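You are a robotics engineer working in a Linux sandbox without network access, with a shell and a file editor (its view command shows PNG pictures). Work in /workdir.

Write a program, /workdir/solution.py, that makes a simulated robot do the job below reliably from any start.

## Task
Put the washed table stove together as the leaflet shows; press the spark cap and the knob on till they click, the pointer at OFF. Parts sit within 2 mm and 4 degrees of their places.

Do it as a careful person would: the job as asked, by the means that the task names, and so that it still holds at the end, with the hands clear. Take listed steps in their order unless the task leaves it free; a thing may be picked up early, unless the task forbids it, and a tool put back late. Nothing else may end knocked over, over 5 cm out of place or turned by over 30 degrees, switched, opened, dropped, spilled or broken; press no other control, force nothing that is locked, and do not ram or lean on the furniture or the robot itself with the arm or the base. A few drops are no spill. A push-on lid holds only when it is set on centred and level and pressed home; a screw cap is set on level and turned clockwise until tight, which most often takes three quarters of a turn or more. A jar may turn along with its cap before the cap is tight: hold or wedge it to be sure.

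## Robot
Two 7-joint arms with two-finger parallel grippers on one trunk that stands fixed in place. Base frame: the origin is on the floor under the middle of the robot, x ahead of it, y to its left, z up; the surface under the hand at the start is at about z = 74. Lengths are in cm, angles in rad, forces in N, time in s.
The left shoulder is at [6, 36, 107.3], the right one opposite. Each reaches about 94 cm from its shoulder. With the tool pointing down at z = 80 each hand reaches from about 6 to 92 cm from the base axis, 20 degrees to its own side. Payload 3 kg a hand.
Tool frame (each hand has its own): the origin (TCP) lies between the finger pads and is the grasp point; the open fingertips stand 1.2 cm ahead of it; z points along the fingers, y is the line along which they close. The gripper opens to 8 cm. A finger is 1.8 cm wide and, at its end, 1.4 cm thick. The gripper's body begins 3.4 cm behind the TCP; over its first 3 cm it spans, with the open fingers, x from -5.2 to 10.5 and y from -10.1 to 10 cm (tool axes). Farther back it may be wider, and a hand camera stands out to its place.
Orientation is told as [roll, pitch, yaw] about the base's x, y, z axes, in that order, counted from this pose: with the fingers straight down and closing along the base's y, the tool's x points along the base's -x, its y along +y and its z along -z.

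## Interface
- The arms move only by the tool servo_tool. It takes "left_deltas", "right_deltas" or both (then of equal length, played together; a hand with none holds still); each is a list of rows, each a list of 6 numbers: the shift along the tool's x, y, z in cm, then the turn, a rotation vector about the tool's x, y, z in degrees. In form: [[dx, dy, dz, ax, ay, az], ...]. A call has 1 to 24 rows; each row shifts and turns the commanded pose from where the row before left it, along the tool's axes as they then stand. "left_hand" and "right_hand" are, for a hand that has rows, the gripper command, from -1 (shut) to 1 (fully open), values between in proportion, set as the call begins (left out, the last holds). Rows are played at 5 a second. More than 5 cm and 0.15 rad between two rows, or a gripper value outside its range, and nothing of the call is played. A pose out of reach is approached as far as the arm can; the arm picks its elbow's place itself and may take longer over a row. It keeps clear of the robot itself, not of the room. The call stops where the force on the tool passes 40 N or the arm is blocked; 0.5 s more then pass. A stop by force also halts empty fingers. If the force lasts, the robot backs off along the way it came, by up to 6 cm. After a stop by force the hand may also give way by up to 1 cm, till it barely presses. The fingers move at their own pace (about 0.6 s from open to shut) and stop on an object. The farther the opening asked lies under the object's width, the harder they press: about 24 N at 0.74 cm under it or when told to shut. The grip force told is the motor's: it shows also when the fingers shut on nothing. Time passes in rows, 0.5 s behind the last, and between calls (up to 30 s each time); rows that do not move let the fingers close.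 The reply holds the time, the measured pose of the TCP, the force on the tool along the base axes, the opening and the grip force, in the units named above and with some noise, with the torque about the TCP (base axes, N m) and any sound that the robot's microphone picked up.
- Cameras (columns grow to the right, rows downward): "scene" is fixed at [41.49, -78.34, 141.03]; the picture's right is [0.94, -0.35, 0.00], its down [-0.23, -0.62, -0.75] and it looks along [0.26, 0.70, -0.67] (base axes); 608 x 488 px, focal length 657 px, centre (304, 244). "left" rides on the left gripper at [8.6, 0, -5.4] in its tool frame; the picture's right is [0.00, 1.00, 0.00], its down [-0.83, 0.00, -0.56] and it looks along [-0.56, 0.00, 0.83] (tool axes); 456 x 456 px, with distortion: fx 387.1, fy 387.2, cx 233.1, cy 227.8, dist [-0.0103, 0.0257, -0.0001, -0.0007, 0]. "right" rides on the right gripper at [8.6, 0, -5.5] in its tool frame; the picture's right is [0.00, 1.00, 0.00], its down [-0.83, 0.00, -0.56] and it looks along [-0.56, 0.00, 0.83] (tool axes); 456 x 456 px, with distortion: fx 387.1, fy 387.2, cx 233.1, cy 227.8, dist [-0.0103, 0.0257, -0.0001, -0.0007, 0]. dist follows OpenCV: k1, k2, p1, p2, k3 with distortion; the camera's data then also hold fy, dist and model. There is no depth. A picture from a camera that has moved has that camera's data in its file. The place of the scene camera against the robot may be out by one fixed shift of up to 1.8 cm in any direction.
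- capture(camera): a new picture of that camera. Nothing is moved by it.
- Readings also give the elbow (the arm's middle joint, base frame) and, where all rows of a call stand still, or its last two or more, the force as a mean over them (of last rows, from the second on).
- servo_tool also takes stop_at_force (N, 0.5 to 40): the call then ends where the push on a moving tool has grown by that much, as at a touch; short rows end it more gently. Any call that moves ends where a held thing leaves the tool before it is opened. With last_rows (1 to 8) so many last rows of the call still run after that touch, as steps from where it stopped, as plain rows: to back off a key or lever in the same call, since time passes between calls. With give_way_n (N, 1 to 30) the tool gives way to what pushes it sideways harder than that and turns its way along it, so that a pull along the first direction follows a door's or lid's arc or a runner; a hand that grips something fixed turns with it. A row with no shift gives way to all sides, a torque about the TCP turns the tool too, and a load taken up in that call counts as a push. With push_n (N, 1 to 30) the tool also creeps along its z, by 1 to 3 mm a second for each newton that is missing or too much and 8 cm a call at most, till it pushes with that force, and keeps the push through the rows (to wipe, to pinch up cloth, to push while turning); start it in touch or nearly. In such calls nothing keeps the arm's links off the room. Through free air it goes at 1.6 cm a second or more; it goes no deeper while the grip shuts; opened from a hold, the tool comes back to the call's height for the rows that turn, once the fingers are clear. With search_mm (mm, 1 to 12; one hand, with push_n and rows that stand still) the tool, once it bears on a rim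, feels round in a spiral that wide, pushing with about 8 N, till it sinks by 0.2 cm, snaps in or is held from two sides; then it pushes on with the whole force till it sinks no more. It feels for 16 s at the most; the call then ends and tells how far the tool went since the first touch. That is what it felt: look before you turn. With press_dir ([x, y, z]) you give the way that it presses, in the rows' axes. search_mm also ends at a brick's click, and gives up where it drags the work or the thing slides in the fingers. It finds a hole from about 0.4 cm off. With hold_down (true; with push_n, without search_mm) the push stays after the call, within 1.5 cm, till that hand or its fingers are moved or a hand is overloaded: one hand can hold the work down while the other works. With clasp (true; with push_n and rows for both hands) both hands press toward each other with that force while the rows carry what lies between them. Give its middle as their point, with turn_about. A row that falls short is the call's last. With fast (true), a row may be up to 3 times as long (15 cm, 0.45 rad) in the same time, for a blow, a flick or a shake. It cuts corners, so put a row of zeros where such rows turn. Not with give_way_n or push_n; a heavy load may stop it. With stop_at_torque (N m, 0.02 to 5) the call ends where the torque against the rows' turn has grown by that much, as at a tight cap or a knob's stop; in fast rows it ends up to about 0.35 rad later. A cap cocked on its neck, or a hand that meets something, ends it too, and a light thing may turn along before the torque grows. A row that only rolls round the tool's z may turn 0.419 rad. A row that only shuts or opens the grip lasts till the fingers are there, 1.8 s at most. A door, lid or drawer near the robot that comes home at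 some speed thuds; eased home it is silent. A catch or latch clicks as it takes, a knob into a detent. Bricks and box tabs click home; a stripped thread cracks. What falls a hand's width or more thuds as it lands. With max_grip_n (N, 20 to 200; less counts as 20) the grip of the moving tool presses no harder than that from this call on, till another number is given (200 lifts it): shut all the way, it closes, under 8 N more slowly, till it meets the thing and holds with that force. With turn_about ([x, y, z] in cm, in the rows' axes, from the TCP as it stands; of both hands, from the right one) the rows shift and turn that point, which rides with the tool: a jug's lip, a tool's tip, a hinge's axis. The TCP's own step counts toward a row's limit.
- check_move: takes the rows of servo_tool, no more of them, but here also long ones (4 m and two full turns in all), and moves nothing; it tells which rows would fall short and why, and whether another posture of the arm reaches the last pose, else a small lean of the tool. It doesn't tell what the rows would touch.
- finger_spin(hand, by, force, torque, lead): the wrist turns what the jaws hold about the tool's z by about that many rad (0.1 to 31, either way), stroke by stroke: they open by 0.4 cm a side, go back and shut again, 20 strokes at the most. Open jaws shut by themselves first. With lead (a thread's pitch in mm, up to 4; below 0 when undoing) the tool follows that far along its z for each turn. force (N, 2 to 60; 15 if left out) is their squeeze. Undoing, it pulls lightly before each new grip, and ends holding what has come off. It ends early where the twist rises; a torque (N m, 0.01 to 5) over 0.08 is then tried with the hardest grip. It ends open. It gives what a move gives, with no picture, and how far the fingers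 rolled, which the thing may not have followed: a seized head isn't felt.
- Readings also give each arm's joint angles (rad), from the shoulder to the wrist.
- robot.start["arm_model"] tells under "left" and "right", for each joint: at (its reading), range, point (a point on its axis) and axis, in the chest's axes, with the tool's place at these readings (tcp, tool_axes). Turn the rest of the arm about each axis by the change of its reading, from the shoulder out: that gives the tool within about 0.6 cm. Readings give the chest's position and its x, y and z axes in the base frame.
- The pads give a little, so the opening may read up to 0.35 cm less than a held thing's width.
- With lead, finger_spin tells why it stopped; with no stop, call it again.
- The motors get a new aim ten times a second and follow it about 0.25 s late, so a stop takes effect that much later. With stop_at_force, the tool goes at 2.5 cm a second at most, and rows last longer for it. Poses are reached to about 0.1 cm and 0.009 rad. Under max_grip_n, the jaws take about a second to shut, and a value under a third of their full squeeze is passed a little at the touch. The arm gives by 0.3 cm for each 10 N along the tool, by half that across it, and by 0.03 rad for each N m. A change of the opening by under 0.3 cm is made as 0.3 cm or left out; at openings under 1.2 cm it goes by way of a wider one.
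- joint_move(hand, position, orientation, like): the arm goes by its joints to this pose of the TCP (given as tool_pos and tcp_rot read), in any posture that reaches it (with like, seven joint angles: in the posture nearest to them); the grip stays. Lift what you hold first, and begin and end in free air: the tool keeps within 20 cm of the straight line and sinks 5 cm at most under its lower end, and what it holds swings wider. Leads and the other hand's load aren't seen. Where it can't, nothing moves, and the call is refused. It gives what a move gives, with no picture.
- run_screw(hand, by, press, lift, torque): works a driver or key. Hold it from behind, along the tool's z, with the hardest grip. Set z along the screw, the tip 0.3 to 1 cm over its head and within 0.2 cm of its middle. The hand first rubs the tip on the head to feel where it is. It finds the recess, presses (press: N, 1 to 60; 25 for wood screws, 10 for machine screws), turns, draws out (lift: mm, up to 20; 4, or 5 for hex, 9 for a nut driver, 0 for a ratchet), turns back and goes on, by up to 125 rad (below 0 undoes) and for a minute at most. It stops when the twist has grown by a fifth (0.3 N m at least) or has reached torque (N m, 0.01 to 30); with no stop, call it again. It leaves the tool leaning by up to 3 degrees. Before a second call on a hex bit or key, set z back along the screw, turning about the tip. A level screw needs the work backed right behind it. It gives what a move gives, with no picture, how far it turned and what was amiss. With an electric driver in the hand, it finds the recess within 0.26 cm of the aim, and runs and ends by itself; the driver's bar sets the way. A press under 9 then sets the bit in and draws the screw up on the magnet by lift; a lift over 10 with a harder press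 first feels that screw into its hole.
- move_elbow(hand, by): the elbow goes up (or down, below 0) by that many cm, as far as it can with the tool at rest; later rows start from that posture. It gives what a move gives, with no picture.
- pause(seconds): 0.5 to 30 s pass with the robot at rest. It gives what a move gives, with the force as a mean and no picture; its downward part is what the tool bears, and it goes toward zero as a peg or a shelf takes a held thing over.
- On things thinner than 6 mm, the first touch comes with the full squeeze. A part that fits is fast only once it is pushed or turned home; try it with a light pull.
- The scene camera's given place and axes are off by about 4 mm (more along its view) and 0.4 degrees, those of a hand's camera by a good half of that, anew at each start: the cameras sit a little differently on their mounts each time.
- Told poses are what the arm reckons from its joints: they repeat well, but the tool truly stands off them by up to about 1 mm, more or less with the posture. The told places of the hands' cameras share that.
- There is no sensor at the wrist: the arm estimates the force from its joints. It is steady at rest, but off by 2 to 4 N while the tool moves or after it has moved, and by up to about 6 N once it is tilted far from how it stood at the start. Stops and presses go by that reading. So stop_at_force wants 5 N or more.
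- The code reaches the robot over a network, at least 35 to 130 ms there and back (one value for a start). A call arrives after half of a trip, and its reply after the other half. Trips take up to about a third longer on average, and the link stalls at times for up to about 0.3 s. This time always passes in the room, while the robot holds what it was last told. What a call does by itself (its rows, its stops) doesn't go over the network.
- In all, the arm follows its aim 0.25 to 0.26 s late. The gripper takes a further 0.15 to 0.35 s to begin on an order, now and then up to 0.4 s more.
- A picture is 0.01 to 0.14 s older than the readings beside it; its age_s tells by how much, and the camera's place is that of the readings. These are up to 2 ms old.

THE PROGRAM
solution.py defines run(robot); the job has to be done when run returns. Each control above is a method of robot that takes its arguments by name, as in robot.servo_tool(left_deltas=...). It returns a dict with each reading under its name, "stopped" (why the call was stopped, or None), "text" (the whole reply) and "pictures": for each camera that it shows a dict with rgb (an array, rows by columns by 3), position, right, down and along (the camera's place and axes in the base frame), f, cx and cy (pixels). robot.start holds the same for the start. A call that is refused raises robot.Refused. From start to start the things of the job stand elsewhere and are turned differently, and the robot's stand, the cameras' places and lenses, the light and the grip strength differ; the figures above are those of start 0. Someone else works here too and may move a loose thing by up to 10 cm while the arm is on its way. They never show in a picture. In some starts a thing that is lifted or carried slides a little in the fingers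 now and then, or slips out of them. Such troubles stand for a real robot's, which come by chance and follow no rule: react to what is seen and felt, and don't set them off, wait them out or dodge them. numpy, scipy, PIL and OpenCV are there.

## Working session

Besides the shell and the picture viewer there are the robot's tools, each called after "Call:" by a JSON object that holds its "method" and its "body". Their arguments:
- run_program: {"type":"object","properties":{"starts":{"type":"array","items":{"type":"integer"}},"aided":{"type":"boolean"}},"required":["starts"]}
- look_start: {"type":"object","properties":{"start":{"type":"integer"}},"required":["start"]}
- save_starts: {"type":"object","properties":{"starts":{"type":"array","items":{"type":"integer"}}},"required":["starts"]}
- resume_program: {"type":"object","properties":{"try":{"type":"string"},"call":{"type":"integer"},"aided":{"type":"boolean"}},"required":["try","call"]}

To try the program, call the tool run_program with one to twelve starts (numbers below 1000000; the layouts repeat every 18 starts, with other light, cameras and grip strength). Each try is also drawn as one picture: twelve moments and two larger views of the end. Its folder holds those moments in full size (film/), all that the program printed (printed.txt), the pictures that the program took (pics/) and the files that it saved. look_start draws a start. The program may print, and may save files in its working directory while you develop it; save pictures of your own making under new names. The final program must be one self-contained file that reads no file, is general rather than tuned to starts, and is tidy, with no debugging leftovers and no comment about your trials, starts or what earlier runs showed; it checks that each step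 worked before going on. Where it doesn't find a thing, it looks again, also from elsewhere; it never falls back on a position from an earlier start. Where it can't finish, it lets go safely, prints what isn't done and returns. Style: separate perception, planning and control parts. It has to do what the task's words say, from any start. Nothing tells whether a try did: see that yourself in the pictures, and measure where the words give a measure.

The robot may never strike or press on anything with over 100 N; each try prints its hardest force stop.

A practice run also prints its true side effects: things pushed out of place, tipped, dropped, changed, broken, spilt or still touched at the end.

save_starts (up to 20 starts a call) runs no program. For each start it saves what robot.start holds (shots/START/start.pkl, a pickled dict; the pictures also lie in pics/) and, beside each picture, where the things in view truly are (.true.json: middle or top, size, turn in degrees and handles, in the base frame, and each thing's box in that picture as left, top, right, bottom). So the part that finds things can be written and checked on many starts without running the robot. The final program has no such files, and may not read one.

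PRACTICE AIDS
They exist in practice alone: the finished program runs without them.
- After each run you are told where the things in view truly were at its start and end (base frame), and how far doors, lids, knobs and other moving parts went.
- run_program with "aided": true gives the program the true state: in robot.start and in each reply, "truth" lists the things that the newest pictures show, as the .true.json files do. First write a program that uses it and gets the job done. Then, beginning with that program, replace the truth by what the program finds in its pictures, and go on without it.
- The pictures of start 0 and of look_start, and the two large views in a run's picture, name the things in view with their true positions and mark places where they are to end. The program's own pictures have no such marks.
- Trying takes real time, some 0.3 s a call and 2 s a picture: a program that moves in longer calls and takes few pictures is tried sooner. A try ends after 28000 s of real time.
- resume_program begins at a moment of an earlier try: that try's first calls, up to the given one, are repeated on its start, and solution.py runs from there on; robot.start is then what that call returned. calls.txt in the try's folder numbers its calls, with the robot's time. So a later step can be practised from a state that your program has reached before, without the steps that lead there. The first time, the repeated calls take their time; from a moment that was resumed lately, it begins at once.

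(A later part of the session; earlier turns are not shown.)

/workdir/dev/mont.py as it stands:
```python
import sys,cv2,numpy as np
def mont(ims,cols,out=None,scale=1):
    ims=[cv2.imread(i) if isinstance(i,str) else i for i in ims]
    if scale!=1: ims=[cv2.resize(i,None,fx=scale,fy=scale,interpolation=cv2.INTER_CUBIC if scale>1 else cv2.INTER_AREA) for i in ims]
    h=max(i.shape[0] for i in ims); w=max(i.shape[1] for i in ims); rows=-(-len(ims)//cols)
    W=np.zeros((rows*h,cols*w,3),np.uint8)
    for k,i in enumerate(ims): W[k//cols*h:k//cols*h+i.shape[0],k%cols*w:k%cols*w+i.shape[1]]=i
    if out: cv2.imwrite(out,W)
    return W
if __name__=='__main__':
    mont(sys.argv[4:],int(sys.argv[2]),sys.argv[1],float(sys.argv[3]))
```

View /workdir/dev/m1.png

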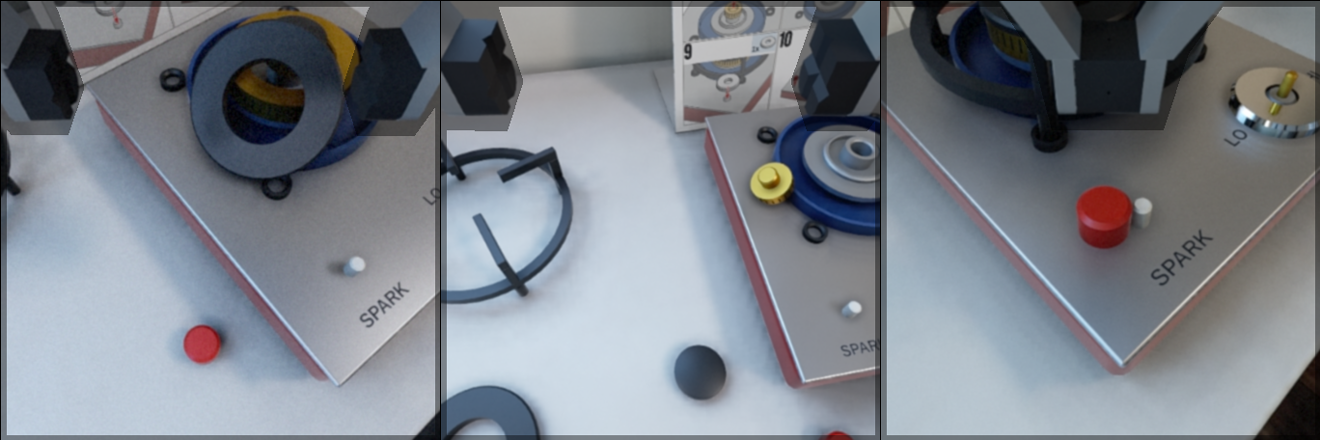

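```bash
cd /workdir && sed -n 1,330p src/c_perception.py
```

```text
# ======================================================================================
# Perception
# ======================================================================================

# How far a fit may stray from its first guess: three shifts, then three turns.
SLIDING = np.array([0.5, 0.5, 0, 0, 0, 0.1])
ROLLING = np.array([0.5, 0.5, 0, 0, 0, 0.3])
LOOSE = np.array([0.5, 0.5, 0.5, 0.1, 0.1, 0.1])
BORNE_OUT = 0.4
HUES = {"red": (1, -1, 0), "brass": (0.3, 0.7, -1), "black": (-1 / 3, -1 / 3, -1 / 3)}


def camera_pose(data):
    left, _, right = np.linalg.svd(np.array([data["right"], data["down"], data["along"]], float).T)
    return pose_of(data["position"], left @ right)


def sample(image, pixels):
    """The image's values at pixel positions of any array shape."""
    flat = np.asarray(pixels, np.float32).reshape(-1, 2)
    rows = np.vstack([flat, np.zeros((512 - len(flat) % 512, 2), np.float32)]).reshape(-1, 512, 2)
    values = cv2.remap(image, rows, None, cv2.INTER_LINEAR, borderMode=cv2.BORDER_CONSTANT)
    return values.reshape(-1, *image.shape[2:])[:len(flat)].reshape(*pixels.shape[:-1], *image.shape[2:])


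def edge_field(tones, faint):
    """For each pixel, the doubled angle of the edge through it, as a vector no longer than 1."""
    gx, gy = (cv2.Scharr(tones, -1, *order, scale=1 / 16) for order in ((1, 0), (0, 1)))
    xx, yy, xy = (gx * gx).sum(2), (gy * gy).sum(2), (gx * gy).sum(2)
    return np.dstack([xx - yy, 2 * xy]) / (xx + yy + faint ** 2)[..., None]


class Picture:
    """A hand camera's picture, with the pose of the hand that took it."""

    def __init__(self, data, tool, opening, mount_error):
        self.lens = np.array([[data["f"], 0, data["cx"]], [0, data.get("fy", data["f"]), data["cy"]]])
        self.distortion = data.get("dist", np.zeros(5))
        self.tool, self.told = tool, camera_pose(data)
        self.camera = self.told @ mount_error
        levels = data["rgb"].astype(np.float32) + 25
        self.tones, self.light = (cv2.GaussianBlur(image, (0, 0), 0.7) for image in (np.log(levels), levels ** 1.5))
        self.open_view = self._beside_fingers(opening)
        self.field = edge_field(self.tones, 0.08) * self.open_view[..., None]

    def _beside_fingers(self, opening):
        mask = np.zeros(self.tones.shape[:2], np.float32)
        mask[4:-4, 4:-4] = 1
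        for side in (-1, 1):
            for levels in (((1.3, 0, 1.45), (-0.9, 0, 1.7)), ((-0.9, 0, 1.7), (-3.0, 0.8, 2.7))):
                corners = [(x, side * (opening / 2 + y), z) for z, *span in levels for y in span for x in (-1, 1)]
                hull = cv2.convexHull(self.project(carry(self.tool, corners)).astype(np.int32))
                cv2.fillConvexPoly(mask, hull, 0)
        return cv2.erode(mask, np.ones((5, 5), np.uint8))

    def within(self, frame):
        """The same picture with its poses told in another frame."""
        view = copy.copy(self)
        view.camera, view.tool = inverse(frame) @ self.camera, inverse(frame) @ self.tool
        return view

    @property
    def eye(self):
        return self.camera[:3, 3]

    def project(self, points, camera=None):
        local = carry(inverse(self.camera if camera is None else camera), points)
        depth = np.maximum(local[..., 2], 1e-3)
        x, y = np.clip(local[..., 0] / depth, -3, 3), np.clip(local[..., 1] / depth, -3, 3)
        k1, k2, p1, p2, k3 = self.distortion
        r2 = x * x + y * y
        radial = 1 + r2 * (k1 + r2 * (k2 + r2 * k3))
        return np.stack([x * radial + 2 * p1 * x * y + p2 * (r2 + 2 * x * x),
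                         y * radial + 2 * p2 * x * y + p1 * (r2 + 2 * y * y), np.ones_like(x)], -1) @ self.lens.T

    def normals(self, points, tangents):
        """Where edge points show, and the direction across the edge there."""
        pixels = self.project(points)
        along = unit(self.project(points + 0.01 * tangents) - pixels)
        return pixels, along[..., ::-1] * (1, -1)

    def shows(self, points, others=()):
        """Which of the points are in view and hidden neither by the fingers nor by the others."""
        seen = sample(self.open_view, self.project(points)) > 0.99
        for shape, pose in others:
            if seen.any():
                seen[seen] = ~shape.hides(carry(inverse(pose), points[seen]), carry(inverse(pose), self.eye))
        return seen

    def outline(self, shape, pose, others=()):
        """The shape's edge points in view and their directions, in the shape's frame."""
        points, tangents = shape.outline(carry(inverse(pose), self.eye))
        seen = self.shows(carry(pose, points), others)
        return points[seen], tangents[seen]

    def nearest_edges(self, pixels, normals, reach):
        """For each pixel, how far along its normal an edge lies, and how clear that edge is."""
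        steps = np.arange(-reach - 1, reach + 1.01, 0.5)
        along = normals[:, ::-1] * (1, -1)
        profile = sum(sample(self.light, (pixels + aside * along)[:, None] + steps[:, None] * normals[:, None])
                      for aside in (-1, 0, 1))
        profile /= 1.5 * profile.mean(1, keepdims=True) + 1
        slope = np.linalg.norm(profile[:, 2:] - profile[:, :-2], axis=-1)
        before, middle, after, steps = slope[:, :-2], slope[:, 1:-1], slope[:, 2:], steps[2:-2]
        merit = (middle >= before) * (middle > after) * np.sqrt(middle) * np.exp(-1.4 * (steps / reach) ** 2)
        best = np.arange(len(pixels)), merit.argmax(1)
        bend = np.minimum(before[best] - 2 * middle[best] + after[best], -1e-6)
        offsets = steps[best[1]] + np.clip(0.25 * (before[best] - after[best]) / bend, -0.25, 0.25)
        return offsets, np.clip((middle[best] - 0.025) / 0.075, 0, 1) * (merit[best] > 0)


@dataclass
class Fit:
    pose: np.ndarray
    backing: float  # the share of the shape's edges in view that the pictures bear out
    count: int      # how many edge points were in view


def agreement(shape, poses, pictures, others=()):
    """How well the pictures' edges run along the shape's at each pose; the first decides what is in view."""
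    poses, total, count = np.array(poses), np.zeros(len(poses)), 0
    for picture in pictures:
        points, tangents = picture.outline(shape, poses[0], others)
        count += len(points)
        for first in range(0, len(poses) if len(points) else 0, 64):
            batch = poses[first:first + 64]
            turns = batch[:, :3, :3].transpose(0, 2, 1)
            pixels, normals = picture.normals(points @ turns + batch[:, None, :3, 3], tangents @ turns)
            field, nx, ny = sample(picture.field, pixels), normals[..., 0], normals[..., 1]
            total[first:first + 64] += (field[..., 0] * (nx * nx - ny * ny) + field[..., 1] * 2 * nx * ny).sum(1)
    return total / max(count, 1)


def edge_matches(shape, pose, pictures, others, reach):
    """Yields, picture by picture, edge points of the shape and the picture's edges nearest to them."""
    for picture in pictures:
        points, tangents = picture.outline(shape, pose, others)
        if len(points):
            pixels, normals = picture.normals(carry(pose, points), tangents @ pose[:3, :3].T)
            yield (picture, points, pixels, normals, *picture.nearest_edges(pixels, normals, reach))


def judge(shape, pose, pictures, others=()):
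    votes = [np.zeros(0)]
    for picture, _, pixels, normals, offsets, clarity in edge_matches(shape, pose, pictures, others, 3):
        field = unit(sample(picture.field, pixels + offsets[:, None] * normals))
        aligned = field[:, 0] * (normals[:, 0] ** 2 - normals[:, 1] ** 2) + field[:, 1] * 2 * normals.prod(1)
        votes.append(np.sqrt(clarity) * np.clip(2 * aligned - 0.8, 0, 1) / (1 + offsets ** 4))
    votes = np.concatenate(votes)
    return Fit(pose, votes.sum() / max(len(votes), 20), len(votes))


def fit(shape, guess, pictures, freedom, others=(), reaches=(4, 3, 2, 1.5), mount_freedom=np.zeros(6)):
    """Moves the shape onto the pictures' edges. With mount_freedom, the pictures' cameras move too."""
    spread = np.concatenate([freedom, mount_freedom])
    free, state = np.flatnonzero(spread), np.zeros(12)
    cameras = {picture: picture.camera for picture in pictures}

    def misses(trial):
        pose, mount = nudged(guess, trial[:6]), pose_of(trial[6:9], trial[9:])
        gaps = [((picture.project(carry(pose, points), cameras[picture] @ mount) - pixels) * normals).sum(1) - offsets
                for picture, points, pixels, normals, offsets, _ in matches]
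        return np.concatenate(gaps)

    for reach in reaches:
        matches = list(edge_matches(shape, nudged(guess, state[:6]), pictures, others, reach))
        if not matches:
            break
        clarity = np.concatenate([match[-1] for match in matches])
        for _ in range(2):
            gaps = misses(state)
            slopes = np.stack([(misses(state + 1e-5 * np.eye(12)[i]) - gaps) / 1e-5 for i in free], 1)
            weighted = slopes.T * clarity / (1 + (gaps / (0.3 * reach)) ** 2)
            stiffness = 1 / spread[free] ** 2
            state[free] -= np.linalg.solve(weighted @ slopes + np.diag(stiffness),
                                           weighted @ gaps + stiffness * state[free])
        for picture in pictures:
            picture.camera = cameras[picture] @ pose_of(state[6:9], state[9:])
    return judge(shape, nudged(guess, state[:6]), pictures, others)


def offsets_within(*spans):
    """A grid of pose changes, the null change first; each span is a half range and a step, or None."""
    axes = [np.arange(-span[0], span[0] + 1e-6, span[1]) if span else [0] for span in spans]
    return np.array([[0] * 6, *itertools.product(*axes, *[[0]] * (6 - len(spans)))], float)


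def locate(shape, guess, pictures, changes, freedom, others=(), tries=3):
    """The best fit among those begun at the guess and at the most promising changes of it."""
    poses = [nudged(guess, change) for change in changes]
    scores, fits = agreement(shape, poses, pictures, others), []
    best = 0
    for _ in range(min(tries, len(poses))):
        fits.append(fit(shape, poses[best], pictures, freedom, others))
        near = np.linalg.norm((changes - changes[best]) * (1, 1, 1, 5, 5, 5), axis=1) < 0.25
        scores[near] = -1
        best = scores.argmax()
    return max(fits, key=lambda found: found.backing)


def calibrate(pictures, guess):
    """The stove's fit and the error in the camera's told place on the hand, from several views."""
    spread = np.array([0.5, 0.5, 0.02, 0.001, 0.001, 0.03, 0.25, 0.25, 0.4, 0.005, 0.005, 0.004])
    marks = np.array([(*place, 0.5) for place in (*SOCKETS, SPINDLE, SPARK_STEM, (0, 0))])
    sightings = []
    for picture in pictures:
        changes = offsets_within((1.35, 0.135), (1.35, 0.135), (1.2, 0.3))
        seen = locate(STOVE, guess, [picture], changes, LOOSE * (1, 1, 1, 0.1, 0.1, 0.3), tries=4)
        shown = picture.shows(carry(seen.pose, marks))
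        sightings.append((picture, marks[shown], picture.project(carry(seen.pose, marks[shown]))))

    def misses(state):
        pose, mount = nudged(guess, state[:6]), pose_of(state[6:9], state[9:])
        gaps = [picture.project(carry(pose, points), picture.camera @ mount) - pixels
                for picture, points, pixels in sightings]
        return np.concatenate([np.concatenate(gaps).ravel(), state / spread])

    state = least_squares(misses, np.zeros(12), loss="soft_l1", x_scale=spread).x
    for picture in pictures:
        picture.camera = picture.camera @ pose_of(state[6:9], state[9:])
    found = fit(STOVE, nudged(guess, state[:6]), pictures, spread[:6], (), (3, 2, 1.5, 1.5), spread[6:])
    return found, inverse(pictures[0].told) @ pictures[0].camera


class Plan:
    """A picture seen from straight above, in which level circles are searched."""
    CELL = 0.125

    def __init__(self, picture, low, high):
        self.picture, self.low, self.fields = picture, np.asarray(low, float), {}
        axes = [np.arange(start, end, self.CELL) for start, end in zip(low, high)]
        self.grid = np.stack(np.meshgrid(*axes), -1)

    def circle_scores(self, radius, height):
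        """For each cell, how well a circle about it at that height is borne out."""
        level = round(height * 4) / 4
        if level not in self.fields:
            pixels = self.picture.project(np.dstack([self.grid, np.full(self.grid.shape[:2], level)]))
            seen = cv2.erode(sample(self.picture.open_view, pixels), np.ones((3, 3), np.uint8))
            self.fields[level] = edge_field(sample(self.picture.tones, pixels), 0.06) * seen[..., None]
        size = int(radius / self.CELL) + 3
        y, x = np.mgrid[-size:size + 1, -size:size + 1]
        ring = np.exp(-0.5 * ((np.hypot(x, y) - radius / self.CELL) / 0.8) ** 2)
        kernels = ring / ring.sum() * np.array([np.cos(2 * np.arctan2(y, x)), np.sin(2 * np.arctan2(y, x))])
        return sum(cv2.filter2D(self.fields[level][..., i], -1, kernels[i], borderType=cv2.BORDER_CONSTANT)
                   for i in range(2))

    def blob_scores(self, hue, radius, height):
        """For each cell, how much more of the hue lies within the radius than on most sides of it."""
        pixels = self.picture.project(np.dstack([self.grid, np.full(self.grid.shape[:2], height)]))
        seen, amount = sample(self.picture.open_view, pixels), sample(self.picture.tones @ np.float32(hue), pixels)
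        amount, weight = (cv2.GaussianBlur(image, (0, 0), 0.45 * radius / self.CELL) for image in (amount * seen, seen))
        amount /= weight + 1e-3
        steps = np.round(circle(1.8 * radius / self.CELL, 0, 8)[:, :2]).astype(int)
        around = np.sort([np.roll(np.where(weight > 0.2, amount, np.inf), step, (0, 1)) for step in steps], axis=0)
        return np.maximum(amount - around[4], 0) * seen

    def peaks(self, scores, count, least):
        """The places and scores of the highest local maxima."""
        rows, columns = np.nonzero((scores >= cv2.dilate(scores, np.ones((9, 9), np.uint8))) & (scores > least))
        order = np.argsort(-scores[rows, columns])[:count]
        return [(self.grid[rows[i], columns[i]], scores[rows[i], columns[i]]) for i in order]


def ground_in_view(picture, height, distance=62):
    """The corners of the level area that the picture shows from near enough."""
    across = np.linspace(-0.6, 0.6, 9)
    rays = unit(np.array([(u, v, 1) for u in across for v in across])) @ picture.camera[:3, :3].T
    lengths = np.minimum((picture.eye[2] - height) / np.maximum(-rays[:, 2], 1e-3), distance)
    ends = picture.eye[:2] + rays[:, :2] * lengths[:, None]
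    return ends.min(0) - 1, ends.max(0) + 1


def find_stove(pictures, plate):
    """The stove, known by the square of its sockets; its controls face the robot."""
    guesses = []
    for picture in pictures:
        plan = Plan(picture, *ground_in_view(picture, plate))
        sockets = plan.circle_scores(0.9, plate + 0.25) + plan.circle_scores(0.55, plate + 0.25)
        places = [place for place, _ in plan.peaks(sockets, 14, 0.5)]
        for first, second in itertools.permutations(places, 2):
            side = second - first
            if abs(np.linalg.norm(side) - 11) < 0.6:
                middle = (first + second + side[::-1] * (-1, 1)) / 2
                guesses.append(pose_of((*middle, plate), (0, 0, wrapped(np.arctan2(side[1], side[0]), np.pi / 2))))
    guesses.sort(key=lambda guess: -agreement(STOVE, [guess], pictures)[0])
    fits = [fit(STOVE, guess, [picture], SLIDING + (0, 0, 0.5, 0, 0, 0))
            for guess in guesses[:6] for picture in pictures]
    return max(fits, key=lambda found: found.backing * min(found.count, 250), default=None)


def find_leaflet(pictures, stove):
    """The leaflet, known by the lines between its panels; it stands behind the stove."""
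    guess = stove @ pose_of((16, 0, -PLATE_HEIGHT))
    changes = offsets_within((7, 0.35), (21, 0.35))
    for _ in range(2):
        poses = [nudged(guess, change) for change in changes]
        guess = poses[agreement(LEAFLET, poses, pictures).argmax()]
        changes = offsets_within((0.9, 0.15), (0.6, 0.15), None, None, None, (0.09, 0.01))
    return judge(LEAFLET, guess, pictures)


def find_far_edge(pictures, leaflet, others):
    """The x at which the worktop ends, or at least the one up to which the leaflet stands on it."""
    poses = [pose_of(leaflet[:3, 3] + (LEAFLET_DEPTH + x, 0, 0)) for x in np.arange(-0.5, 6, 0.1)]
    scores = agreement(FAR_EDGE, poses, pictures, others)
    note("edge", poses[scores.argmax()][0, 3], scores.max())
    return poses[scores.argmax() if scores.max() > 0.15 else 0][0, 3]


def colour_fits(part, pose, picture, others):
    """Whether the picture has the part's colour where the part would show, compared with what lies around it."""
    own, around = carry(pose, part.shape.skin), circle(part.radius + 1.2, 0, 32) + part.middle(pose)
    own, around = (sample(picture.tones, picture.project(points[picture.shows(points, [(part.shape, pose), *hiding])]))
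                   for points, hiding in ((own, others), (around, ())))
    if min(len(own), len(around)) < 6:
        return False
    red, green, blue = own.T
    colour = ("brass" if np.median(green - blue) > 0.24 else
              "red" if np.median(red - green) > 0.24 else
              "blue" if np.median(blue - red) > 0.22 else "plain")
    if part.colour == "black":
        return colour in ("plain", "blue") and np.percentile(around, 75) - np.percentile(own, 35) > 0.42
    return colour == part.colour or part.colour == "chrome" or (part.colour == "grey" and colour in ("plain", "blue"))


def pointer_of(pose, picture):
    """The knob's pose turned so that its x axis runs along the white pointer, and the pointer's contrast."""
```

```bash
cd /workdir && sed -n 330,601p src/c_perception.py
```

```text
    """The knob's pose turned so that its x axis runs along the white pointer, and the pointer's contrast."""
    angles = np.radians(np.arange(0, 360, 0.5))
    spokes = np.stack([circle(radius, KNOB.height, len(angles)) for radius in np.linspace(0.8, 1.65, 8)])
    light = sample(picture.tones.mean(2), picture.project(carry(pose, spokes))).mean(0)
    stripe = light - np.maximum(np.roll(light, 40), np.roll(light, -40))
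    peak = np.convolve(np.tile(stripe, 3), np.hanning(25), "same")[720:1440].argmax()
    near = (peak + np.arange(-30, 31)) % 720
    weights = np.maximum(light[near] - (light[peak] - 0.6 * max(stripe[peak], 0.01)), 0)
    angle = angles[peak] + np.radians(0.5) * (np.arange(-30, 31) @ weights) / weights.sum()
    return pose @ spin(angle), stripe[peak]


def part_freedom(part, freedom):
    return freedom * (1, 1, 1, 1, 1, part.period > 0)


def with_pointer(part, found, pictures, freedom, others):
    """The knob's fit made anew along its pointer; any other part's fit as it is."""
    if part is not KNOB or is_tipped(found.pose):
        return found
    return fit(KNOB.shape, pointer_of(found.pose, pictures[0])[0], pictures, freedom, others, (3, 2, 1.5))


def turned_right(part, pose, picture, others):
    """The pan support's pose turned so that its arms lie as in the picture; any other part's as it is."""
    if part is not SUPPORT:
        return pose
    poses = [pose @ spin(angle) for angle in np.arange(0, part.period, 0.025)]
    return poses[agreement(part.shape, poses, [picture], others).argmax()]


def identify(part, place, picture, others):
    """The fit of the part standing about there, or None if the picture shows something else."""
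    guess = turned_right(part, pose_of(place), picture, others)
    if not colour_fits(part, guess, picture, others):
        return None
    found = fit(part.shape, guess, [picture], part_freedom(part, SLIDING), others, (3, 2, 1.5))
    if part in (KNOB, DISC):
        as_knob = found if part is KNOB else fit(KNOB.shape, guess, [picture], SLIDING)
        if (pointer_of(as_knob.pose, picture)[1] > 0.25) != (part is KNOB):
            return None
    return with_pointer(part, found, [picture], SLIDING, others)


def overlap(part, pose, other, other_pose):
    return np.linalg.norm(pose[:2, 3] - other_pose[:2, 3]) < part.radius + other.radius - 1


def find_parts(parts, pictures, floor, others, known):
    """The poses of those parts that stand on a level floor, clear of the known ones."""
    claims = []
    for picture in pictures:
        plan = Plan(picture, *ground_in_view(picture, floor))
        for part in parts:
            scores = np.mean([plan.circle_scores(radius, floor + height) for radius, height in part.rims], axis=0)
            for place, _ in plan.peaks(scores, 6, 0.17):
                rim = circle(part.radius, floor + part.height / 2, 24) + (*place, 0)
                found = picture.shows(rim, others).mean() > 0.6 and identify(part, (*place, floor), picture, others)
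                if found and found.backing > BORNE_OUT:
                    claims.append((part, found))
    # The plainest shapes also match pieces of the others, so they choose last.
    claims.sort(key=lambda claim: (claim[0] is BEZEL, claim[0] is DISC, -claim[1].backing))
    poses = {}
    for part, found in claims:
        if part not in poses and not any(overlap(part, found.pose, *taken) for taken in {**known, **poses}.items()):
            poses[part] = found.pose
    return poses


@dataclass
class Surroundings:
    """The things among which a part is looked for, and the poses of the other parts of its colour."""
    stove: np.ndarray
    things: list
    alike: dict

    def is_vacant(self, place):
        return floor_at(self.stove, place) is not None and all(
            np.linalg.norm(place[:2] - pose[:2, 3]) > (0.9 if part.grip.inside else part.radius)
            for part, pose in self.alike.items())

    def is_on_floor(self, place):
        return self.is_vacant(place) and abs(floor_at(self.stove, place) - place[2]) < 0.1

    def admits(self, part, pose, slack=0.3):
        """Whether the part could lie in that pose, neither in the air nor sunk into the table or the stove."""
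        skin = carry(inverse(self.stove) @ pose, part.shape.skin)
        heights = skin[:, 2] + PLATE_HEIGHT * ~lies_in(PLATE, skin, slack)
        return -slack < heights.min() < 4.5 and self.is_vacant(pose[:3, 3])


def best_of(fits):
    return max(fits, key=lambda found: found.backing, default=None)


def fit_near(part, guess, pictures, others, freedom, changes=np.zeros((1, 6))):
    """The part's best fit near the guess. Its colour, its pointer and how much of it shows count for the backing."""
    if not is_tipped(guess):
        freedom = part_freedom(part, freedom)
    found = locate(part.bare_shape, guess, pictures, changes, freedom, others, 4)
    found = with_pointer(part, found, pictures, freedom, others)
    unhidden = sum(len(picture.outline(part.shape, found.pose)[0]) for picture in pictures)
    found.backing *= min(found.count / (0.7 * unhidden + 1), 1)
    if not any(colour_fits(part, found.pose, picture, others) for picture in pictures):
        found.backing *= 0.6
    for picture in pictures:
        if part is KNOB and unit(picture.eye - part.middle(found.pose)) @ found.pose[:3, 2] > 0.35:
            found.backing += (0.12 if pointer_of(found.pose, picture)[1] > 0.25 else -0.2) / len(pictures)
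    return found


def fits_askew(part, guess, pictures, around):
    """The part's fit, if there is one, however it leans and however far from the first camera it lies."""
    ray = unit(pictures[0].eye - part.middle(guess))
    poses = [shifted(guess, length * ray) for length in (0, *np.arange(-0.9, 3.1, 0.15))]
    guess = poses[agreement(part.bare_shape, poses, pictures[1:] or pictures, around.things).argmax()]
    changes = offsets_within((0.45, 0.15), (0.45, 0.15), (0.3, 0.3), (0.18, 0.09), (0.18, 0.09))
    found = fit_near(part, guess, pictures, around.things, LOOSE, changes)
    found.backing -= 0.05  # the more freely a shape moves, the more easily it fits
    return [found] if around.admits(part, found.pose) else []


def fit_fallen(part, place, picture, others):
    """The best fit among all the ways in which the part can lie on a level floor about that place."""
    changes, fits = offsets_within(*[(0.4 + 0.6 * part.radius, 0.16)] * 2), []
    for tilt in (0, *part.tilts):
        starts = []
        for turn in YAWS[:1 if tilt in (0, np.pi) else None]:
            poses = [nudged(pose_of(place, (0, 0, turn)) @ part.lying(tilt), change) for change in changes]
            scores = agreement(part.bare_shape, poses, [picture], others)
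            starts.append((scores.max(), poses[scores.argmax()]))
        starts.sort(key=lambda start: -start[0])
        fits += [fit_near(part, start, [picture], others, ROLLING) for _, start in starts[:4]]
    return best_of(fits)


def fits_on_floor(part, picture, floor, around):
    """Fits of the part at vacant places on a level floor. One that can tip over is looked for in other ways, too."""
    fits = [fit_near(part, pose, [picture], around.things, SLIDING)
            for pose in find_parts([part], [picture], floor, around.things, {}).values()
            if around.is_on_floor(pose[:3, 3])]
    if part.tilts:
        plan, middle = Plan(picture, *ground_in_view(picture, floor)), (part.radius + part.height / 2) / 2
        scores = plan.blob_scores(HUES[part.colour], part.radius, floor + middle) if part.colour in HUES else \
            np.mean([plan.circle_scores(radius, floor + part.height - height) for radius, height in part.rims], axis=0)
        places = [np.array([*place, floor]) for place, _ in plan.peaks(scores, 30, 0.08)]
        places = [place for place in places
                  if around.is_on_floor(place) and picture.shows(place[None] + middle * UP, around.things)[0]]
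        fits += [fit_fallen(part, place, picture, around.things) for place in places[:2]]
    return fits


def leaning_planes(part, near, stove):
    """Yields tilted frames near the place, each with the levels in it at which a leaning part's foot may lie."""
    step = 0.14 if part.radius > 2.5 else 0.21
    for ring in range(round(0.42 / step) + 1):
        for tilt in circle(ring * step, 0, max(6 * ring, 1)):
            yield pose_of(near, tilt), np.arange(-1.5, 5.6, 0.5)
    # A wide part can also stand steeply against the plate's edge.
    for outward in circle(1, 0, 4) if part.radius > 3 else ():
        edge = np.clip(carry(inverse(stove), near)[:2] + 100 * outward[:2], *PLATE)
        for tilt in np.arange(0.5, 1.3, 0.11):
            yield stove @ pose_of((*edge, 0), tilt * np.cross(UP, outward)), (-1, -0.5, 0)


def leaning_guesses(part, pictures, near, around):
    """The likeliest poses of a part that leans on other things, within a hand's width of that place."""
    size, starts = part.radius + 8, []
    for frame, levels in leaning_planes(part, near, around.stove):
        plan = Plan(pictures[0].within(frame), (-size, -size), (size, size))
        for level in levels:
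            scores = np.mean([plan.circle_scores(radius, level + height) for radius, height in part.rims], axis=0)
            starts += [(score, frame @ pose_of((*place, level))) for place, score in plan.peaks(scores, 3, 0.12)]
    starts = [pose for _, pose in sorted(starts, key=lambda start: -start[0])
              if around.admits(part, pose, 2.2 if part is SUPPORT else 0.9)]
    guesses = []
    for pose in starts[:40 if part is SUPPORT else 500]:
        pose = turned_right(part, pose, pictures[0], around.things)
        if colour_fits(part, pose, pictures[0], around.things):
            poses = [shifted(pose, length * unit(pictures[0].eye - pose[:3, 3])) for length in (0, -0.2, 0.2)]
            guesses.append((agreement(part.bare_shape, poses, pictures, around.things).max(), pose))
    distinct = []
    for _, pose in sorted(guesses, key=lambda guess: -guess[0]):
        if not any(is_near(pose, other, 1.0, 0.25) for other in distinct):
            distinct.append(pose)
    return distinct[:4]


def find_dropped(part, pictures, near, around):
    """The best fit, if any, of a part that fell near that place, from pictures taken from several sides."""
    fits = []
    for first, floor in itertools.product(pictures, floors_of(around.stove)):
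        views = [first] + [picture for picture in pictures if picture is not first]
        for seen in fits_on_floor(part, first, floor, around):
            if seen.backing > 0.35:
                fits.append(fit_near(part, seen.pose, views, around.things, ROLLING))
                fits += fits_askew(part, seen.pose, views, around)
    if not any(found.backing > 0.6 for found in fits):
        for guess in leaning_guesses(part, pictures, near, around):
            fits += fits_askew(part, guess, pictures, around)
    note("dropped", part.name, " ".join(f"{part.middle(f.pose)} {tilt_of(f.pose):.2f}:{f.backing:.2f}"
                                        for f in sorted(fits, key=lambda f: -f.backing)[:3]), len(fits))
    return best_of(fits)


def sight_loose(part, guess, picture, around, fallen):
    """The part's pose in a near picture, if it lies within a finger's width of the guess; else None."""
    turns = (0.06, 0.02) if part is SUPPORT else (0.15, 0.15) if is_tipped(guess) else None
    changes = offsets_within((1.2, 0.15), (1.2, 0.15), None, None, None, turns)
    found = fit_near(part, guess, [picture], around.things, SLIDING + (0, 0, 0.04, 0, 0, 0), changes)
    note("standing", part.name, found.pose[:3, 3], heading(found.pose), found.backing, found.count)
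    if fallen:
        rivals = [found] + fits_askew(part, found.pose, [picture], around)
        if part.tilts:
            place = np.array([*part.middle(guess)[:2], part.lowest(guess)])
            rivals.append(fit_fallen(part, place, picture, around.things))
        if best_of(rivals).backing > found.backing + 0.06:
            found = best_of(rivals)
            note("rival", found.pose[:3, 3], tilt_of(found.pose), found.backing)
    return found.pose if found.backing > BORNE_OUT else None


def sight_held(part, guess, picture):
    """The held part's pose in the tool's frame, or None if the picture does not show it there."""
    view = picture.within(picture.tool)
    found = fit(part.shape, guess, [view], part_freedom(part, np.array([0.1, 0.06, 0.03, 0.015, 0.02, 0.02])))
    changes = offsets_within((0.9, 0.15), None, (0.75, 0.15), None, (0.3, 0.06))
    slid = locate(part.shape, guess, [view], changes, part_freedom(part, LOOSE * (1, 0.2, 1, 0.5, 1, 0.3)))
    note("held", part.name, found.pose[:3, 3], turn_between(guess, found.pose), found.backing, found.count,
         "slid", slid.pose[:3, 3], turn_between(guess, slid.pose), slid.backing)
    if slid.backing > found.backing + 0.07:
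        found = slid
    return found.pose if found.backing > 0.3 else None


def sight_stove(view, others):
    """The stove's fit in a near picture that is told in the frame where the stove is expected."""
    return locate(STOVE, np.eye(4), [view], offsets_within((0.4, 0.1), (0.4, 0.1)),
                  np.array([0.05, 0.05, 0.02, 0, 0, 0.003]), others, tries=2)


def is_perched(part, pose):
    """Whether the part lies on its seat's rim; one that is pressed on may stand higher until then."""
    return pose[2, 3] - part.seat[2] > (part.entry - 0.15 if part.clicks else 0.28) or tilt_of(pose) > 0.06


def shows_brass(part, pose, view, others):
    """Whether brass shows where the part's top face would be."""
    face = carry(pose, circle(*part.face, 32))
    _, green, blue = sample(view.tones, view.project(face[view.shows(face, others)])).T
    return np.sum(green - blue > 0.16) > 0.3 * len(green)


def sight_seated(part, view, others):
    """The part's pose in the stove's frame, if it lies on or close to its seat."""
    def best_fit(changes, freedom):
        shape = DISC_TOP if part is DISC and any(other is RING.shape for other, _ in others) else part.bare_shape
        found = locate(shape, part.home, [view], changes, part_freedom(part, freedom), others, 4)
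        return with_pointer(part, found, [view], freedom, others)

    changes = offsets_within((1.0, 0.2), (1.0, 0.2), (0.6, 0.2), (0.09, 0.09), (0.09, 0.09))
    anyhow = best_fit(changes + (0, 0, 0.5, 0, 0, 0), LOOSE)
    changes = offsets_within((0.3, 0.075), (0.3, 0.075), None, None, None, (0.06, 0.02) if part.period else None)
    seated = best_fit(changes, np.array([0.2, 0.2, 0.01, 0.002, 0.002, 0.05]))
    note("seated", part.name, seated.pose[:3, 3] - part.seat, heading(seated.pose), seated.backing, seated.count,
         "anyhow", anyhow.pose[:3, 3] - part.seat, tilt_of(anyhow.pose), anyhow.backing)
    proud = is_perched(part, anyhow.pose) or anyhow.pose[2, 3] > part.seat[2] + 0.28
    found = anyhow if anyhow.backing > seated.backing + (0.07 if proud else 0.15) else seated
    # A bare crown has nearly the outline of the black part that covers it.
    if part in (DISC, RING) and shows_brass(part, found.pose, view, others):
        return None
    return found.pose if max(seated.backing, anyhow.backing) > 0.52 else None
```

```bash
cd /workdir && cat dev/load.py; echo ------; cat dev/q4.py; echo ------; cat dev/sub.py; echo -----; cat dev/debug_tail.py; grep -n "calibrated\|leaflet\|edge" runs/036_start235/notes.txt runs/036_start236/notes.txt | cut -c1-200
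```

```text
import sys,pickle,json,time,glob
sys.path.insert(0,'/workdir/dev')
from mont import mont
for f in sorted(glob.glob('/workdir/src/[a-e]_*.py')): exec(compile(open(f).read(),f,'exec'))
np.set_printoptions(precision=2,suppress=True,linewidth=170)
TRUE={'blue spill dish':DISH,'burner body':BODY,'small brass crown':SMALL_CROWN,'small flame disc':DISC,'large brass crown':LARGE_CROWN,'black flame ring':RING,'pan support':SUPPORT,'chrome bezel':BEZEL,'red spark cap':CAP,'stove knob':KNOB}
def tool_of(rep,h): return pose_of(rep[h+'_tool_pos'],Rotation.from_euler('xyz',rep[h+'_tcp_rot']).as_matrix()@np.diag([-1.,1,-1]))
def truth0(s):
    d={}
    for c in ['scene','left','right']:
        for t in json.load(open(f'/workdir/shots/{s%18}/pics/000_{c}.true.json'))['things']: d[t['name']]=t
    return d
def start_pics(s):
    st=pickle.load(open(f'/workdir/shots/{s}/start.pkl','rb'))
    return [Picture(st['pictures'][h],tool_of(st,h),8,np.eye(4)) for h in('left','right')]
def rgb_of(p): return np.clip(np.exp(p.tones)-25,0,255)
def draw(p,items,size=456,crop=False,gamma=0.7):
    im=(255*(rgb_of(p)/255.)**gamma).astype(np.uint8)[:,:,::-1].copy(); U=[]
    im=(im*(0.6+0.4*p.open_view[...,None])).astype(np.uint8)
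    for it in items:
        shape,pose=it[:2]; oth=it[2] if len(it)>2 else ()
        for _,pts,px,n,off,cl in edge_matches(shape,pose,[p],oth,3): U+=[(u,(abs(o)<1)&(c>0.2)) for u,o,c in zip(px,off,cl)]
    c=np.array([228,228.]); s=size/456
    if crop and U:
        q=np.array([u for u,_ in U]); lo=q.min(0)-10; hi=q.max(0)+10; c=(lo+hi)/2; s=size/(hi-lo).max()
    M=np.array([[-s,0,size/2+s*c[0]],[0,-s,size/2+s*c[1]]]); im=cv2.warpAffine(im,M,(size,size),flags=cv2.INTER_CUBIC)
    for u,g in U: cv2.circle(im,tuple(np.round((M[:,:2]@u+M[:,2])*16).astype(int)),12,(0,255,0) if g else (0,0,255),-1,cv2.LINE_AA,4)
    return im
def note(*w): print(*[round(float(x),3) if isinstance(x,(float,np.floating)) else x for x in w])
def pic(run,n):
    run='*_start%d'%run if isinstance(run,int) else run+'*'
    d=pickle.load(open(sorted(glob.glob(f'/workdir/runs/{run}'))[-1]+f'/p{n:03d}.pkl','rb')); data=dict(d['data'],rgb=cv2.imdecode(d['png'],1))
    p=Picture(data,d['tool'],d['opening'],d['mount']); p.truth=d['truth']; p.side=d['side']; return p
REACH={'left':Reach(np.array([6,36,107.3]),(-3.648,2.077)),'right':Reach(np.array([6,-36,107.3]),(-2.077,3.648))}
def layout(s):
    T=truth0(s); st=pose_of(np.array(T['table stove']['centre'])+[2.5,0,1.5])
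    if 'stove leaflet' in T: t=T['stove leaflet']; L=pose_of((t['centre'][0],t['centre'][1],74),(0,0,np.radians(t['yaw']+90)))@pose_of((-6.6,0,0))
    else: L=find_leaflet(start_pics(s),st).pose
    loose={p:pose_of((*T[n]['centre'][:2],74),(0,0,np.radians(T[n]['yaw']-90))) for n,p in TRUE.items() if n in T}
    return st,L,loose
_cal=pickle.load(open('/workdir/dev/cal0.pkl','rb'))
_st0=pickle.load(open('/workdir/shots/0/start.pkl','rb'))
def oldpic(path,h,opening=8):
    d=pickle.load(open('/workdir/runs/'+path+'.pkl','rb'))['pic']; m=inverse(tool_of(_st0,h))@camera_pose(_st0['pictures'][h])
    c=np.array([_cal[h[0]+str(i)] for i in range(6)])
    return Picture(d,camera_pose(d)@inverse(m),opening,pose_of(c[:3],c[3:]))
def refine_shape(make,params,groups,steps=(0.03,0.015,0.007),sweeps=3,sig=0.5):
    """groups: list of [pose, pictures, freedom, others]; coordinate ascent on the mean edge strength along the model"""
    for g in groups:
        for p in g[1]:
            if not hasattr(p,'G'):
                t=cv2.GaussianBlur(np.sqrt(np.exp(p.tones)),(0,0),sig); p.G=(cv2.Scharr(t,-1,1,0,scale=1/16),cv2.Scharr(t,-1,0,1,scale=1/16))
    def cost(q):
        sh=make(q); tot=0; n=0
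        for pose,pics,fr,oth in groups:
            for _,pts,px,nm,off,cl in edge_matches(sh,pose,pics,oth,2.5):
                tot+=(cl/(1+(off/0.7)**2)).sum(); n+=len(cl)
        return tot/n
    for st in steps:
        for it in range(sweeps):
            for g in groups: g[0]=fit(make(params),g[0],g[1],g[2],g[3],(3,2,1.5)).pose
            best=cost(params)
            for k in params:
                for d in(-1,1):
                    q=dict(params); q[k]+=d*st; c=cost(q)
                    if c>best: best,params=c,q; break
    print({k:round(v,3) for k,v in params.items()},round(best,3)); return params
import re,os
def sightings(part,kind,runs='02*'):
    """(picture told in the frame of the pose, pose, others) from the notes of earlier runs"""
    out=[]
    for d in sorted(glob.glob(f'/workdir/runs/{runs}')):
        if not os.path.exists(d+'/notes.txt'): continue
        for l in open(d+'/notes.txt'):
            m=re.match(r'\[.* p(\d+)\] (\w+) (.*?) \[(.*)',l)
            if m and m.group(2)==kind and m.group(3)==part.name:
                v=[float(x) for x in re.findall(r'-?\d+\.\d*(?:e-?\d+)?',m.group(4))]; p=pic(os.path.basename(d),int(m.group(1)))
                if kind=='standing' and v[4]>0.35: out.append((p,pose_of(v[:3],(0,0,v[3]))))
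    return out
def crop(p,shape,pose,size=300,dots=True,zoom=1.25,gamma=0.6):
    pts=carry(pose,shape.points); px=p.project(pts); lo,hi=px.min(0),px.max(0); c=(lo+hi)/2; s=size/((hi-lo).max()*zoom)
    M=np.array([[-s,0,size/2+s*c[0]],[0,-s,size/2+s*c[1]]]); im=cv2.warpAffine((255*(rgb_of(p)/255.)**gamma).astype(np.uint8)[:,:,::-1].copy(),M,(size,size),flags=cv2.INTER_CUBIC)
    if dots:
        for _,pts,px,n,off,cl in edge_matches(shape,pose,[p],(),3):
            for u,o,k in zip(px,off,cl): cv2.circle(im,tuple(np.round((M[:,:2]@u+M[:,2])*16).astype(int)),14,(0,255,0) if abs(o)<1 and k>0.2 else (255,0,255),-1,cv2.LINE_AA,4)
    return im
------
from q3 import *
with Pool(2) as P: print('\n'.join(P.map(one,[('035_start231',n,'flame ring',[0]*5) for n in (88,89,90,92,93,94)]+[('035_start235',25,'burner body',[0]*5)],1)))
------
def sub(path, old, new, count=1):
    path={'a':'a_geometry','b':'b_things','c':'c_perception','d':'d_planning','e':'e_control'}.get(path,path)
    if '/' not in path: path='/workdir/src/'+path+'.py'
    s=open(path).read(); assert old in s, (path, old[:70]); open(path,'w').write(s.replace(old,new,count))
-----


# ---- development only
import pickle as _pickle, time as _time, traceback as _tb
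np.set_printoptions(precision=3, suppress=True, linewidth=200)
_state = dict(n=0, truth={}, t=0, log=[], calls=0)
def note(*words):
    with open('notes.txt', 'a') as f:
        print(f"[{_state['t']:.0f}s c{_state['calls']} p{_state['n'] - 1}]", *[round(float(w), 3) if isinstance(w, (float, np.floating)) else w for w in words], file=f)
_picture = Arm.picture
def _saving_picture(self, data=None):
    if data is None:
        rep = self.robot.capture(camera=self.side); data = rep["pictures"][self.side]; _state['calls'] += 1
        for t in rep.get("truth", []): _state['truth'][t['name']] = t
    p = _picture(self, data)
    ok, png = cv2.imencode('.png', data['rgb'])
    _pickle.dump(dict(data={k: v for k, v in data.items() if k != 'rgb'}, png=png, tool=p.tool, opening=self.opening, mount=self.mount_error, side=self.side, truth=dict(_state['truth'])), open(f"p{_state['n']:03d}.pkl", 'wb'))
    _state['n'] += 1
    return p
Arm.picture = _saving_picture
_read0 = Arm._read
def _read1(self, reply):
    _read0(self, reply); _state['t'] = reply['time_s']; _state['calls'] += reply is not self.robot.start
    for t in reply.get("truth", []): _state['truth'][t['name']] = t
    _state['log'].append(dict(t=reply['time_s'], call=_state['calls'], side=self.side, pose=self.pose, opening=self.opening, force=reply[self.side + '_ft_force'], grip=reply[self.side + '_grasp_force'], joints=reply.get(self.side + '_joint angles'), truth={t['name']: t for t in reply.get('truth', [])}))
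    heard = [l for l in reply['text'].splitlines() if 'heard' in l]
    if reply.get('stopped') or heard: note('  reply', self.side, self.pose[:3, 3], reply[self.side + '_ft_force'], self.opening, (reply.get('stopped') or '')[:160], heard)
Arm._read = _read1
_run0 = run
def run(robot):
    try: _run0(robot)
    except Exception: print(_tb.format_exc()[-900:])
    _pickle.dump(_state['log'], open('log.pkl', 'wb'))
runs/036_start235/notes.txt:1:[31s c15 p6] calibrated left [61.017 10.928 79.065] [-0.001 -0.002  0.005] 0.755 [-0.108 -0.017 -0.236] [-0.007  0.005 -0.002] 5
runs/036_start235/notes.txt:2:[68s c35 p13] calibrated right [60.948 11.046 79.032] [-0.001 -0.002  0.004] 0.77 [-0.003 -0.326 -0.091] [-0.002 -0.    -0.001] 5
runs/036_start235/notes.txt:3:[77s c40 p15] leaflet [75.358  0.609 74.066] 0.004 0.619
runs/036_start235/notes.txt:4:[77s c40 p15] edge 88.058 0.868
runs/036_start236/notes.txt:1:[27s c15 p6] calibrated left [65.983 -3.933 78.976] [-0.    -0.001  0.003] 0.79 [0.026 0.051 0.145] [ 0.002  0.002 -0.002] 5
runs/036_start236/notes.txt:2:[63s c35 p13] calibrated right [66.01  -3.997 79.055] [ 0.    -0.001  0.001] 0.793 [0.232 0.401 0.37 ] [-0.     0.001  0.003] 5
runs/036_start236/notes.txt:3:[72s c40 p15] leaflet [ 79.113 -12.234  74.067] 0.031 0.647
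runs/036_start236/notes.txt:4:[72s c40 p15] edge 92.913 0.914
```

```bash
cd /workdir && cat dev/q3.py; echo; cat src/a_geometry.py | sed -n 1,202p
```

```text
"""find_dropped again on the logged searches"""
from load import *
import load
from multiprocessing import Pool
log=[]; load.note=lambda *w: log.append(w)
def one(job):
    name,n,pname,old=job
    part=[p for p in LEAFLET_ORDER if p.name==pname][0]; pics=[pic(name,n),pic(name,n-1)]; T=pics[0].truth
    st,L,_=layout(int(name.split('start')[1])%18); poses={}
    for k,q in TRUE.items():
        if k in T and q is not part: poses[q]=pose_of(np.array(T[k]['centre'])-q.height/2*UP,(0,0,np.radians(T[k]['yaw']-90)))
    around=Surroundings(st,[(STOVE,st),(LEAFLET,L)]+[(q.shape,x) for q,x in poses.items()],{q:x for q,x in poses.items() if q.colour==part.colour and q is not SUPPORT})
    near=pics[0].eye+27*pics[0].camera[:3,2]; near[2]=74 if near[2]<76.5 else 79
    t=time.time(); find_dropped(part,pics,near,around); w=log[-1][2]
    v=[float(x) for x in re.findall(r'-?\d+\.\d*',w)[:5]] or [0]*5
    tr=T[[k for k in TRUE if TRUE[k] is part][0]]
    ok=lambda u:'ok ' if np.linalg.norm(np.array(u[:3])-tr['centre'])<0.9 and abs(np.degrees(u[3])-tr.get('tilt',0))<25 else 'BAD'
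    return f"{name[:3]}/{name[9:]}:{n} {pname:11} tilt {tr.get('tilt',0):3} old {ok(old)} {old[4]:.2f} new {ok(v)} {v[4]:.2f} {time.time()-t:.0f}s"
if __name__=='__main__':
    jobs=[]
    for d in sorted(sum((glob.glob(f'/workdir/runs/{r}*') for r in sys.argv[1:]),[])):
        for l in open(d+'/notes.txt'):
            m=re.match(r'\[.* p(\d+)\] dropped (.*?) \[(.*)',l)
            if m:
                v=[float(x) for x in re.findall(r'-?\d+\.\d*(?:e-?\d+)?',m.group(3))[:5]]
                if v[4]>0.41: jobs.append((os.path.basename(d),int(m.group(1)),m.group(2),v))
    with Pool(2) as P: R=P.map(one,jobs,1)
    good=[r for r in R if r.count('ok ')==2 and float(r.split()[-2])>0.66]
    print(len(R),'cases;',len(good),'right before and after with backing over 0.66'); print('\n'.join(r for r in R if r not in good))

"""Puts the table stove together with two arms, guided by the hand cameras.

The file has four parts: shapes, perception, planning and control.
Lengths are in cm. A pose is a 4 x 4 matrix; a part's origin is the middle of its foot.
"""
import copy
import itertools
from dataclasses import dataclass
from functools import cached_property

import cv2
import numpy as np
from scipy.optimize import least_squares
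from scipy.spatial.transform import Rotation

# ======================================================================================
# Shapes
# ======================================================================================

UP = np.array([0.0, 0.0, 1.0])
YAWS = np.arange(24) * np.pi / 12


def pose_of(position=(0, 0, 0), turn=(0, 0, 0)):
    """A pose from a position and a rotation vector or matrix."""
    pose = np.eye(4)
    turn = np.asarray(turn, float)
    pose[:3, :3] = turn if turn.ndim == 2 else cv2.Rodrigues(turn)[0]
    pose[:3, 3] = position
    return pose


def spin(angle):
    return pose_of(turn=(0, 0, angle))


def shifted(pose, shift):
    moved = pose.copy()
    moved[:3, 3] += shift
    return moved


def raised(pose, height):
    return shifted(pose, (0, 0, height))


def nudged(pose, change):
    """The pose shifted and turned about its own origin, along its parent's axes."""
    return pose_of(pose[:3, 3] + change[:3], cv2.Rodrigues(change[3:6])[0] @ pose[:3, :3])


def inverse(pose):
    return pose_of(-pose[:3, 3] @ pose[:3, :3], pose[:3, :3].T)


def carry(pose, points):
    return np.asarray(points, float) @ pose[:3, :3].T + pose[:3, 3]


def turn_between(start, end):
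    """The rotation vector, in the parent's axes, that turns one pose into the other."""
    return Rotation.from_matrix(end[:3, :3] @ start[:3, :3].T).as_rotvec()


def heading(pose):
    return np.arctan2(pose[1, 0], pose[0, 0])


def tilt_of(pose):
    return np.arccos(np.clip(pose[2, 2], -1, 1))


def is_tipped(pose):
    return tilt_of(pose) > 0.5


def is_near(pose, other, distance, angle):
    return np.linalg.norm((pose - other)[:3, 3]) < distance and np.linalg.norm(turn_between(pose, other)) < angle


def wrapped(angle, period=2 * np.pi):
    return (angle + period / 2) % period - period / 2


def unit(vectors):
    return vectors / np.maximum(np.linalg.norm(vectors, axis=-1, keepdims=True), 1e-9)


def circle(radius, height, count):
    angles = np.arange(count) * 2 * np.pi / count
    return np.stack([radius * np.cos(angles), radius * np.sin(angles), np.full(count, height)], 1)


class Shape:
    """A rigid thing made of turned pieces and boxes, with the edges that pictures show of it."""

    def __init__(self):
        self.points, self.tangents = np.zeros((0, 3)), np.zeros((0, 3))
        self.bands = np.zeros((0, 6))  # axis x, y; then radius and height at either end
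        self.columns = []
        self.boxes = []

    def _add(self, points, tangents):
        self.points = np.vstack([self.points, points])
        self.tangents = np.vstack([self.tangents, tangents])

    def turned(self, profile, edges, at=(0, 0)):
        """Adds a turned piece; edges lists the profile's corners that show as circles."""
        for index in edges:
            radius, height = profile[index]
            ring = circle(radius, height, int(24 + 12 * radius))
            self._add(ring + [*at, 0], np.cross(UP, ring) / radius)
        for low, high in zip(profile, profile[1:]):
            self.bands = np.vstack([self.bands, [*at, *low, *high]])
            if high[1] - low[1] > 0.6 and abs(high[0] - low[0]) < 0.15:
                self.columns.append((*at, *low, *high))
        return self

    def line(self, start, end, spacing=0.35):
        start, end = np.array(start, float), np.array(end, float)
        count = max(1, int(np.linalg.norm(end - start) / spacing))
        points = start + (np.arange(count)[:, None] + 0.5) / count * (end - start)
        self._add(points, np.tile(unit(end - start), (count, 1)))
        return self

    def box(self, low, high, frame=np.eye(4), edges=""):
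        """Adds a box; edges names the axes along which its edges show."""
        low, high = np.minimum(low, high), np.maximum(low, high)
        self.boxes.append((inverse(frame), low, high))
        for axis in ("xyz".index(letter) for letter in edges):
            for corner in itertools.product(*zip(low, high)):
                if corner[axis] == low[axis]:
                    end = np.where(np.arange(3) == axis, high, corner)
                    self.line(carry(frame, corner), carry(frame, end))
        return self

    @cached_property
    def skin(self):
        """Points all over the shape's surface."""
        spacing = 0.7

        def steps(start, end):
            return np.linspace(start, end, int(np.linalg.norm(end - start) / spacing) + 2)

        points = []
        for band in self.bands:
            for radius, height in steps(band[2:4], band[4:]):
                points.append(circle(radius, height, int(7 * radius / spacing) + 1) + [*band[:2], 0])
        for frame, low, high in self.boxes:
            grid = np.stack(np.meshgrid(*map(steps, low, high)), -1).reshape(-1, 3)
            points.append(carry(inverse(frame), grid[((grid == low) | (grid == high)).any(1)]))
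        return np.vstack(points)

    def hides(self, points, eye):
        """Which of the points the shape hides from the eye, all in the shape's frame."""
        rays = unit(eye - points)
        hidden = np.zeros(len(points), bool)
        with np.errstate(divide="ignore", invalid="ignore"):
            if len(self.bands):
                hidden |= self._bands_hit(points, rays)
            for frame, low, high in self.boxes:
                start, way = carry(frame, points), rays @ frame[:3, :3].T
                first, second = (low - start) / way, (high - start) / way
                enter, leave = np.minimum(first, second).max(1), np.maximum(first, second).min(1)
                hidden |= leave > np.maximum(enter, 0) + 0.03
        return hidden

    def _bands_hit(self, points, rays):
        ax, ay, r0, z0, r1, z1 = self.bands.T
        x, y, z = points[:, :1] - ax, points[:, 1:2] - ay, points[:, 2:]
        dx, dy, dz = rays[:, :1], rays[:, 1:2], rays[:, 2:]
        flat = z0 == z1
        t = (z0 - z) / dz
        radius = np.hypot(x + t * dx, y + t * dy)
        hit = flat & (t > 0.03) & ((radius - r0) * (radius - r1) < 0)
        slope = (r1 - r0) / np.where(flat, 1, z1 - z0)
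        here, growth = r0 + slope * (z - z0), slope * dz
        a, b = dx ** 2 + dy ** 2 - growth ** 2, x * dx + y * dy - here * growth
        root = np.sqrt(b ** 2 - a * (x ** 2 + y ** 2 - here ** 2))
        for t in ((-b - root) / a, (-b + root) / a):
            hit |= ~flat & (t > 0.03) & ((z + t * dz - z0) * (z + t * dz - z1) < 0)
        return hit.any(1)

    def outline(self, eye):
        """The edge points that the eye sees and their directions, in the shape's frame."""
        points, tangents = [self.points], [self.tangents]
        for x, y, r0, z0, r1, z1 in self.columns:
            towards = eye[:2] - (x, y)
            distance = np.linalg.norm(towards)
            if distance < 1.5 * r0:
                continue
            count = int((z1 - z0) / 0.2)
            share = (np.arange(count)[:, None] + 0.5) / count
            for side in (-1, 1):
                angle = np.arctan2(towards[1], towards[0]) + side * np.arccos(r0 / distance)
                ends = np.array([[x + (r + 0.002) * np.cos(angle), y + (r + 0.002) * np.sin(angle), z]
                                 for r, z in ((r0, z0), (r1, z1))])
                points.append(ends[0] + share * (ends[1] - ends[0]))
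                tangents.append(np.tile(unit(ends[1] - ends[0]), (count, 1)))
        points, tangents = np.vstack(points), np.vstack(tangents)
        seen = ~self.hides(points, eye)
        return points[seen], tangents[seen]
```

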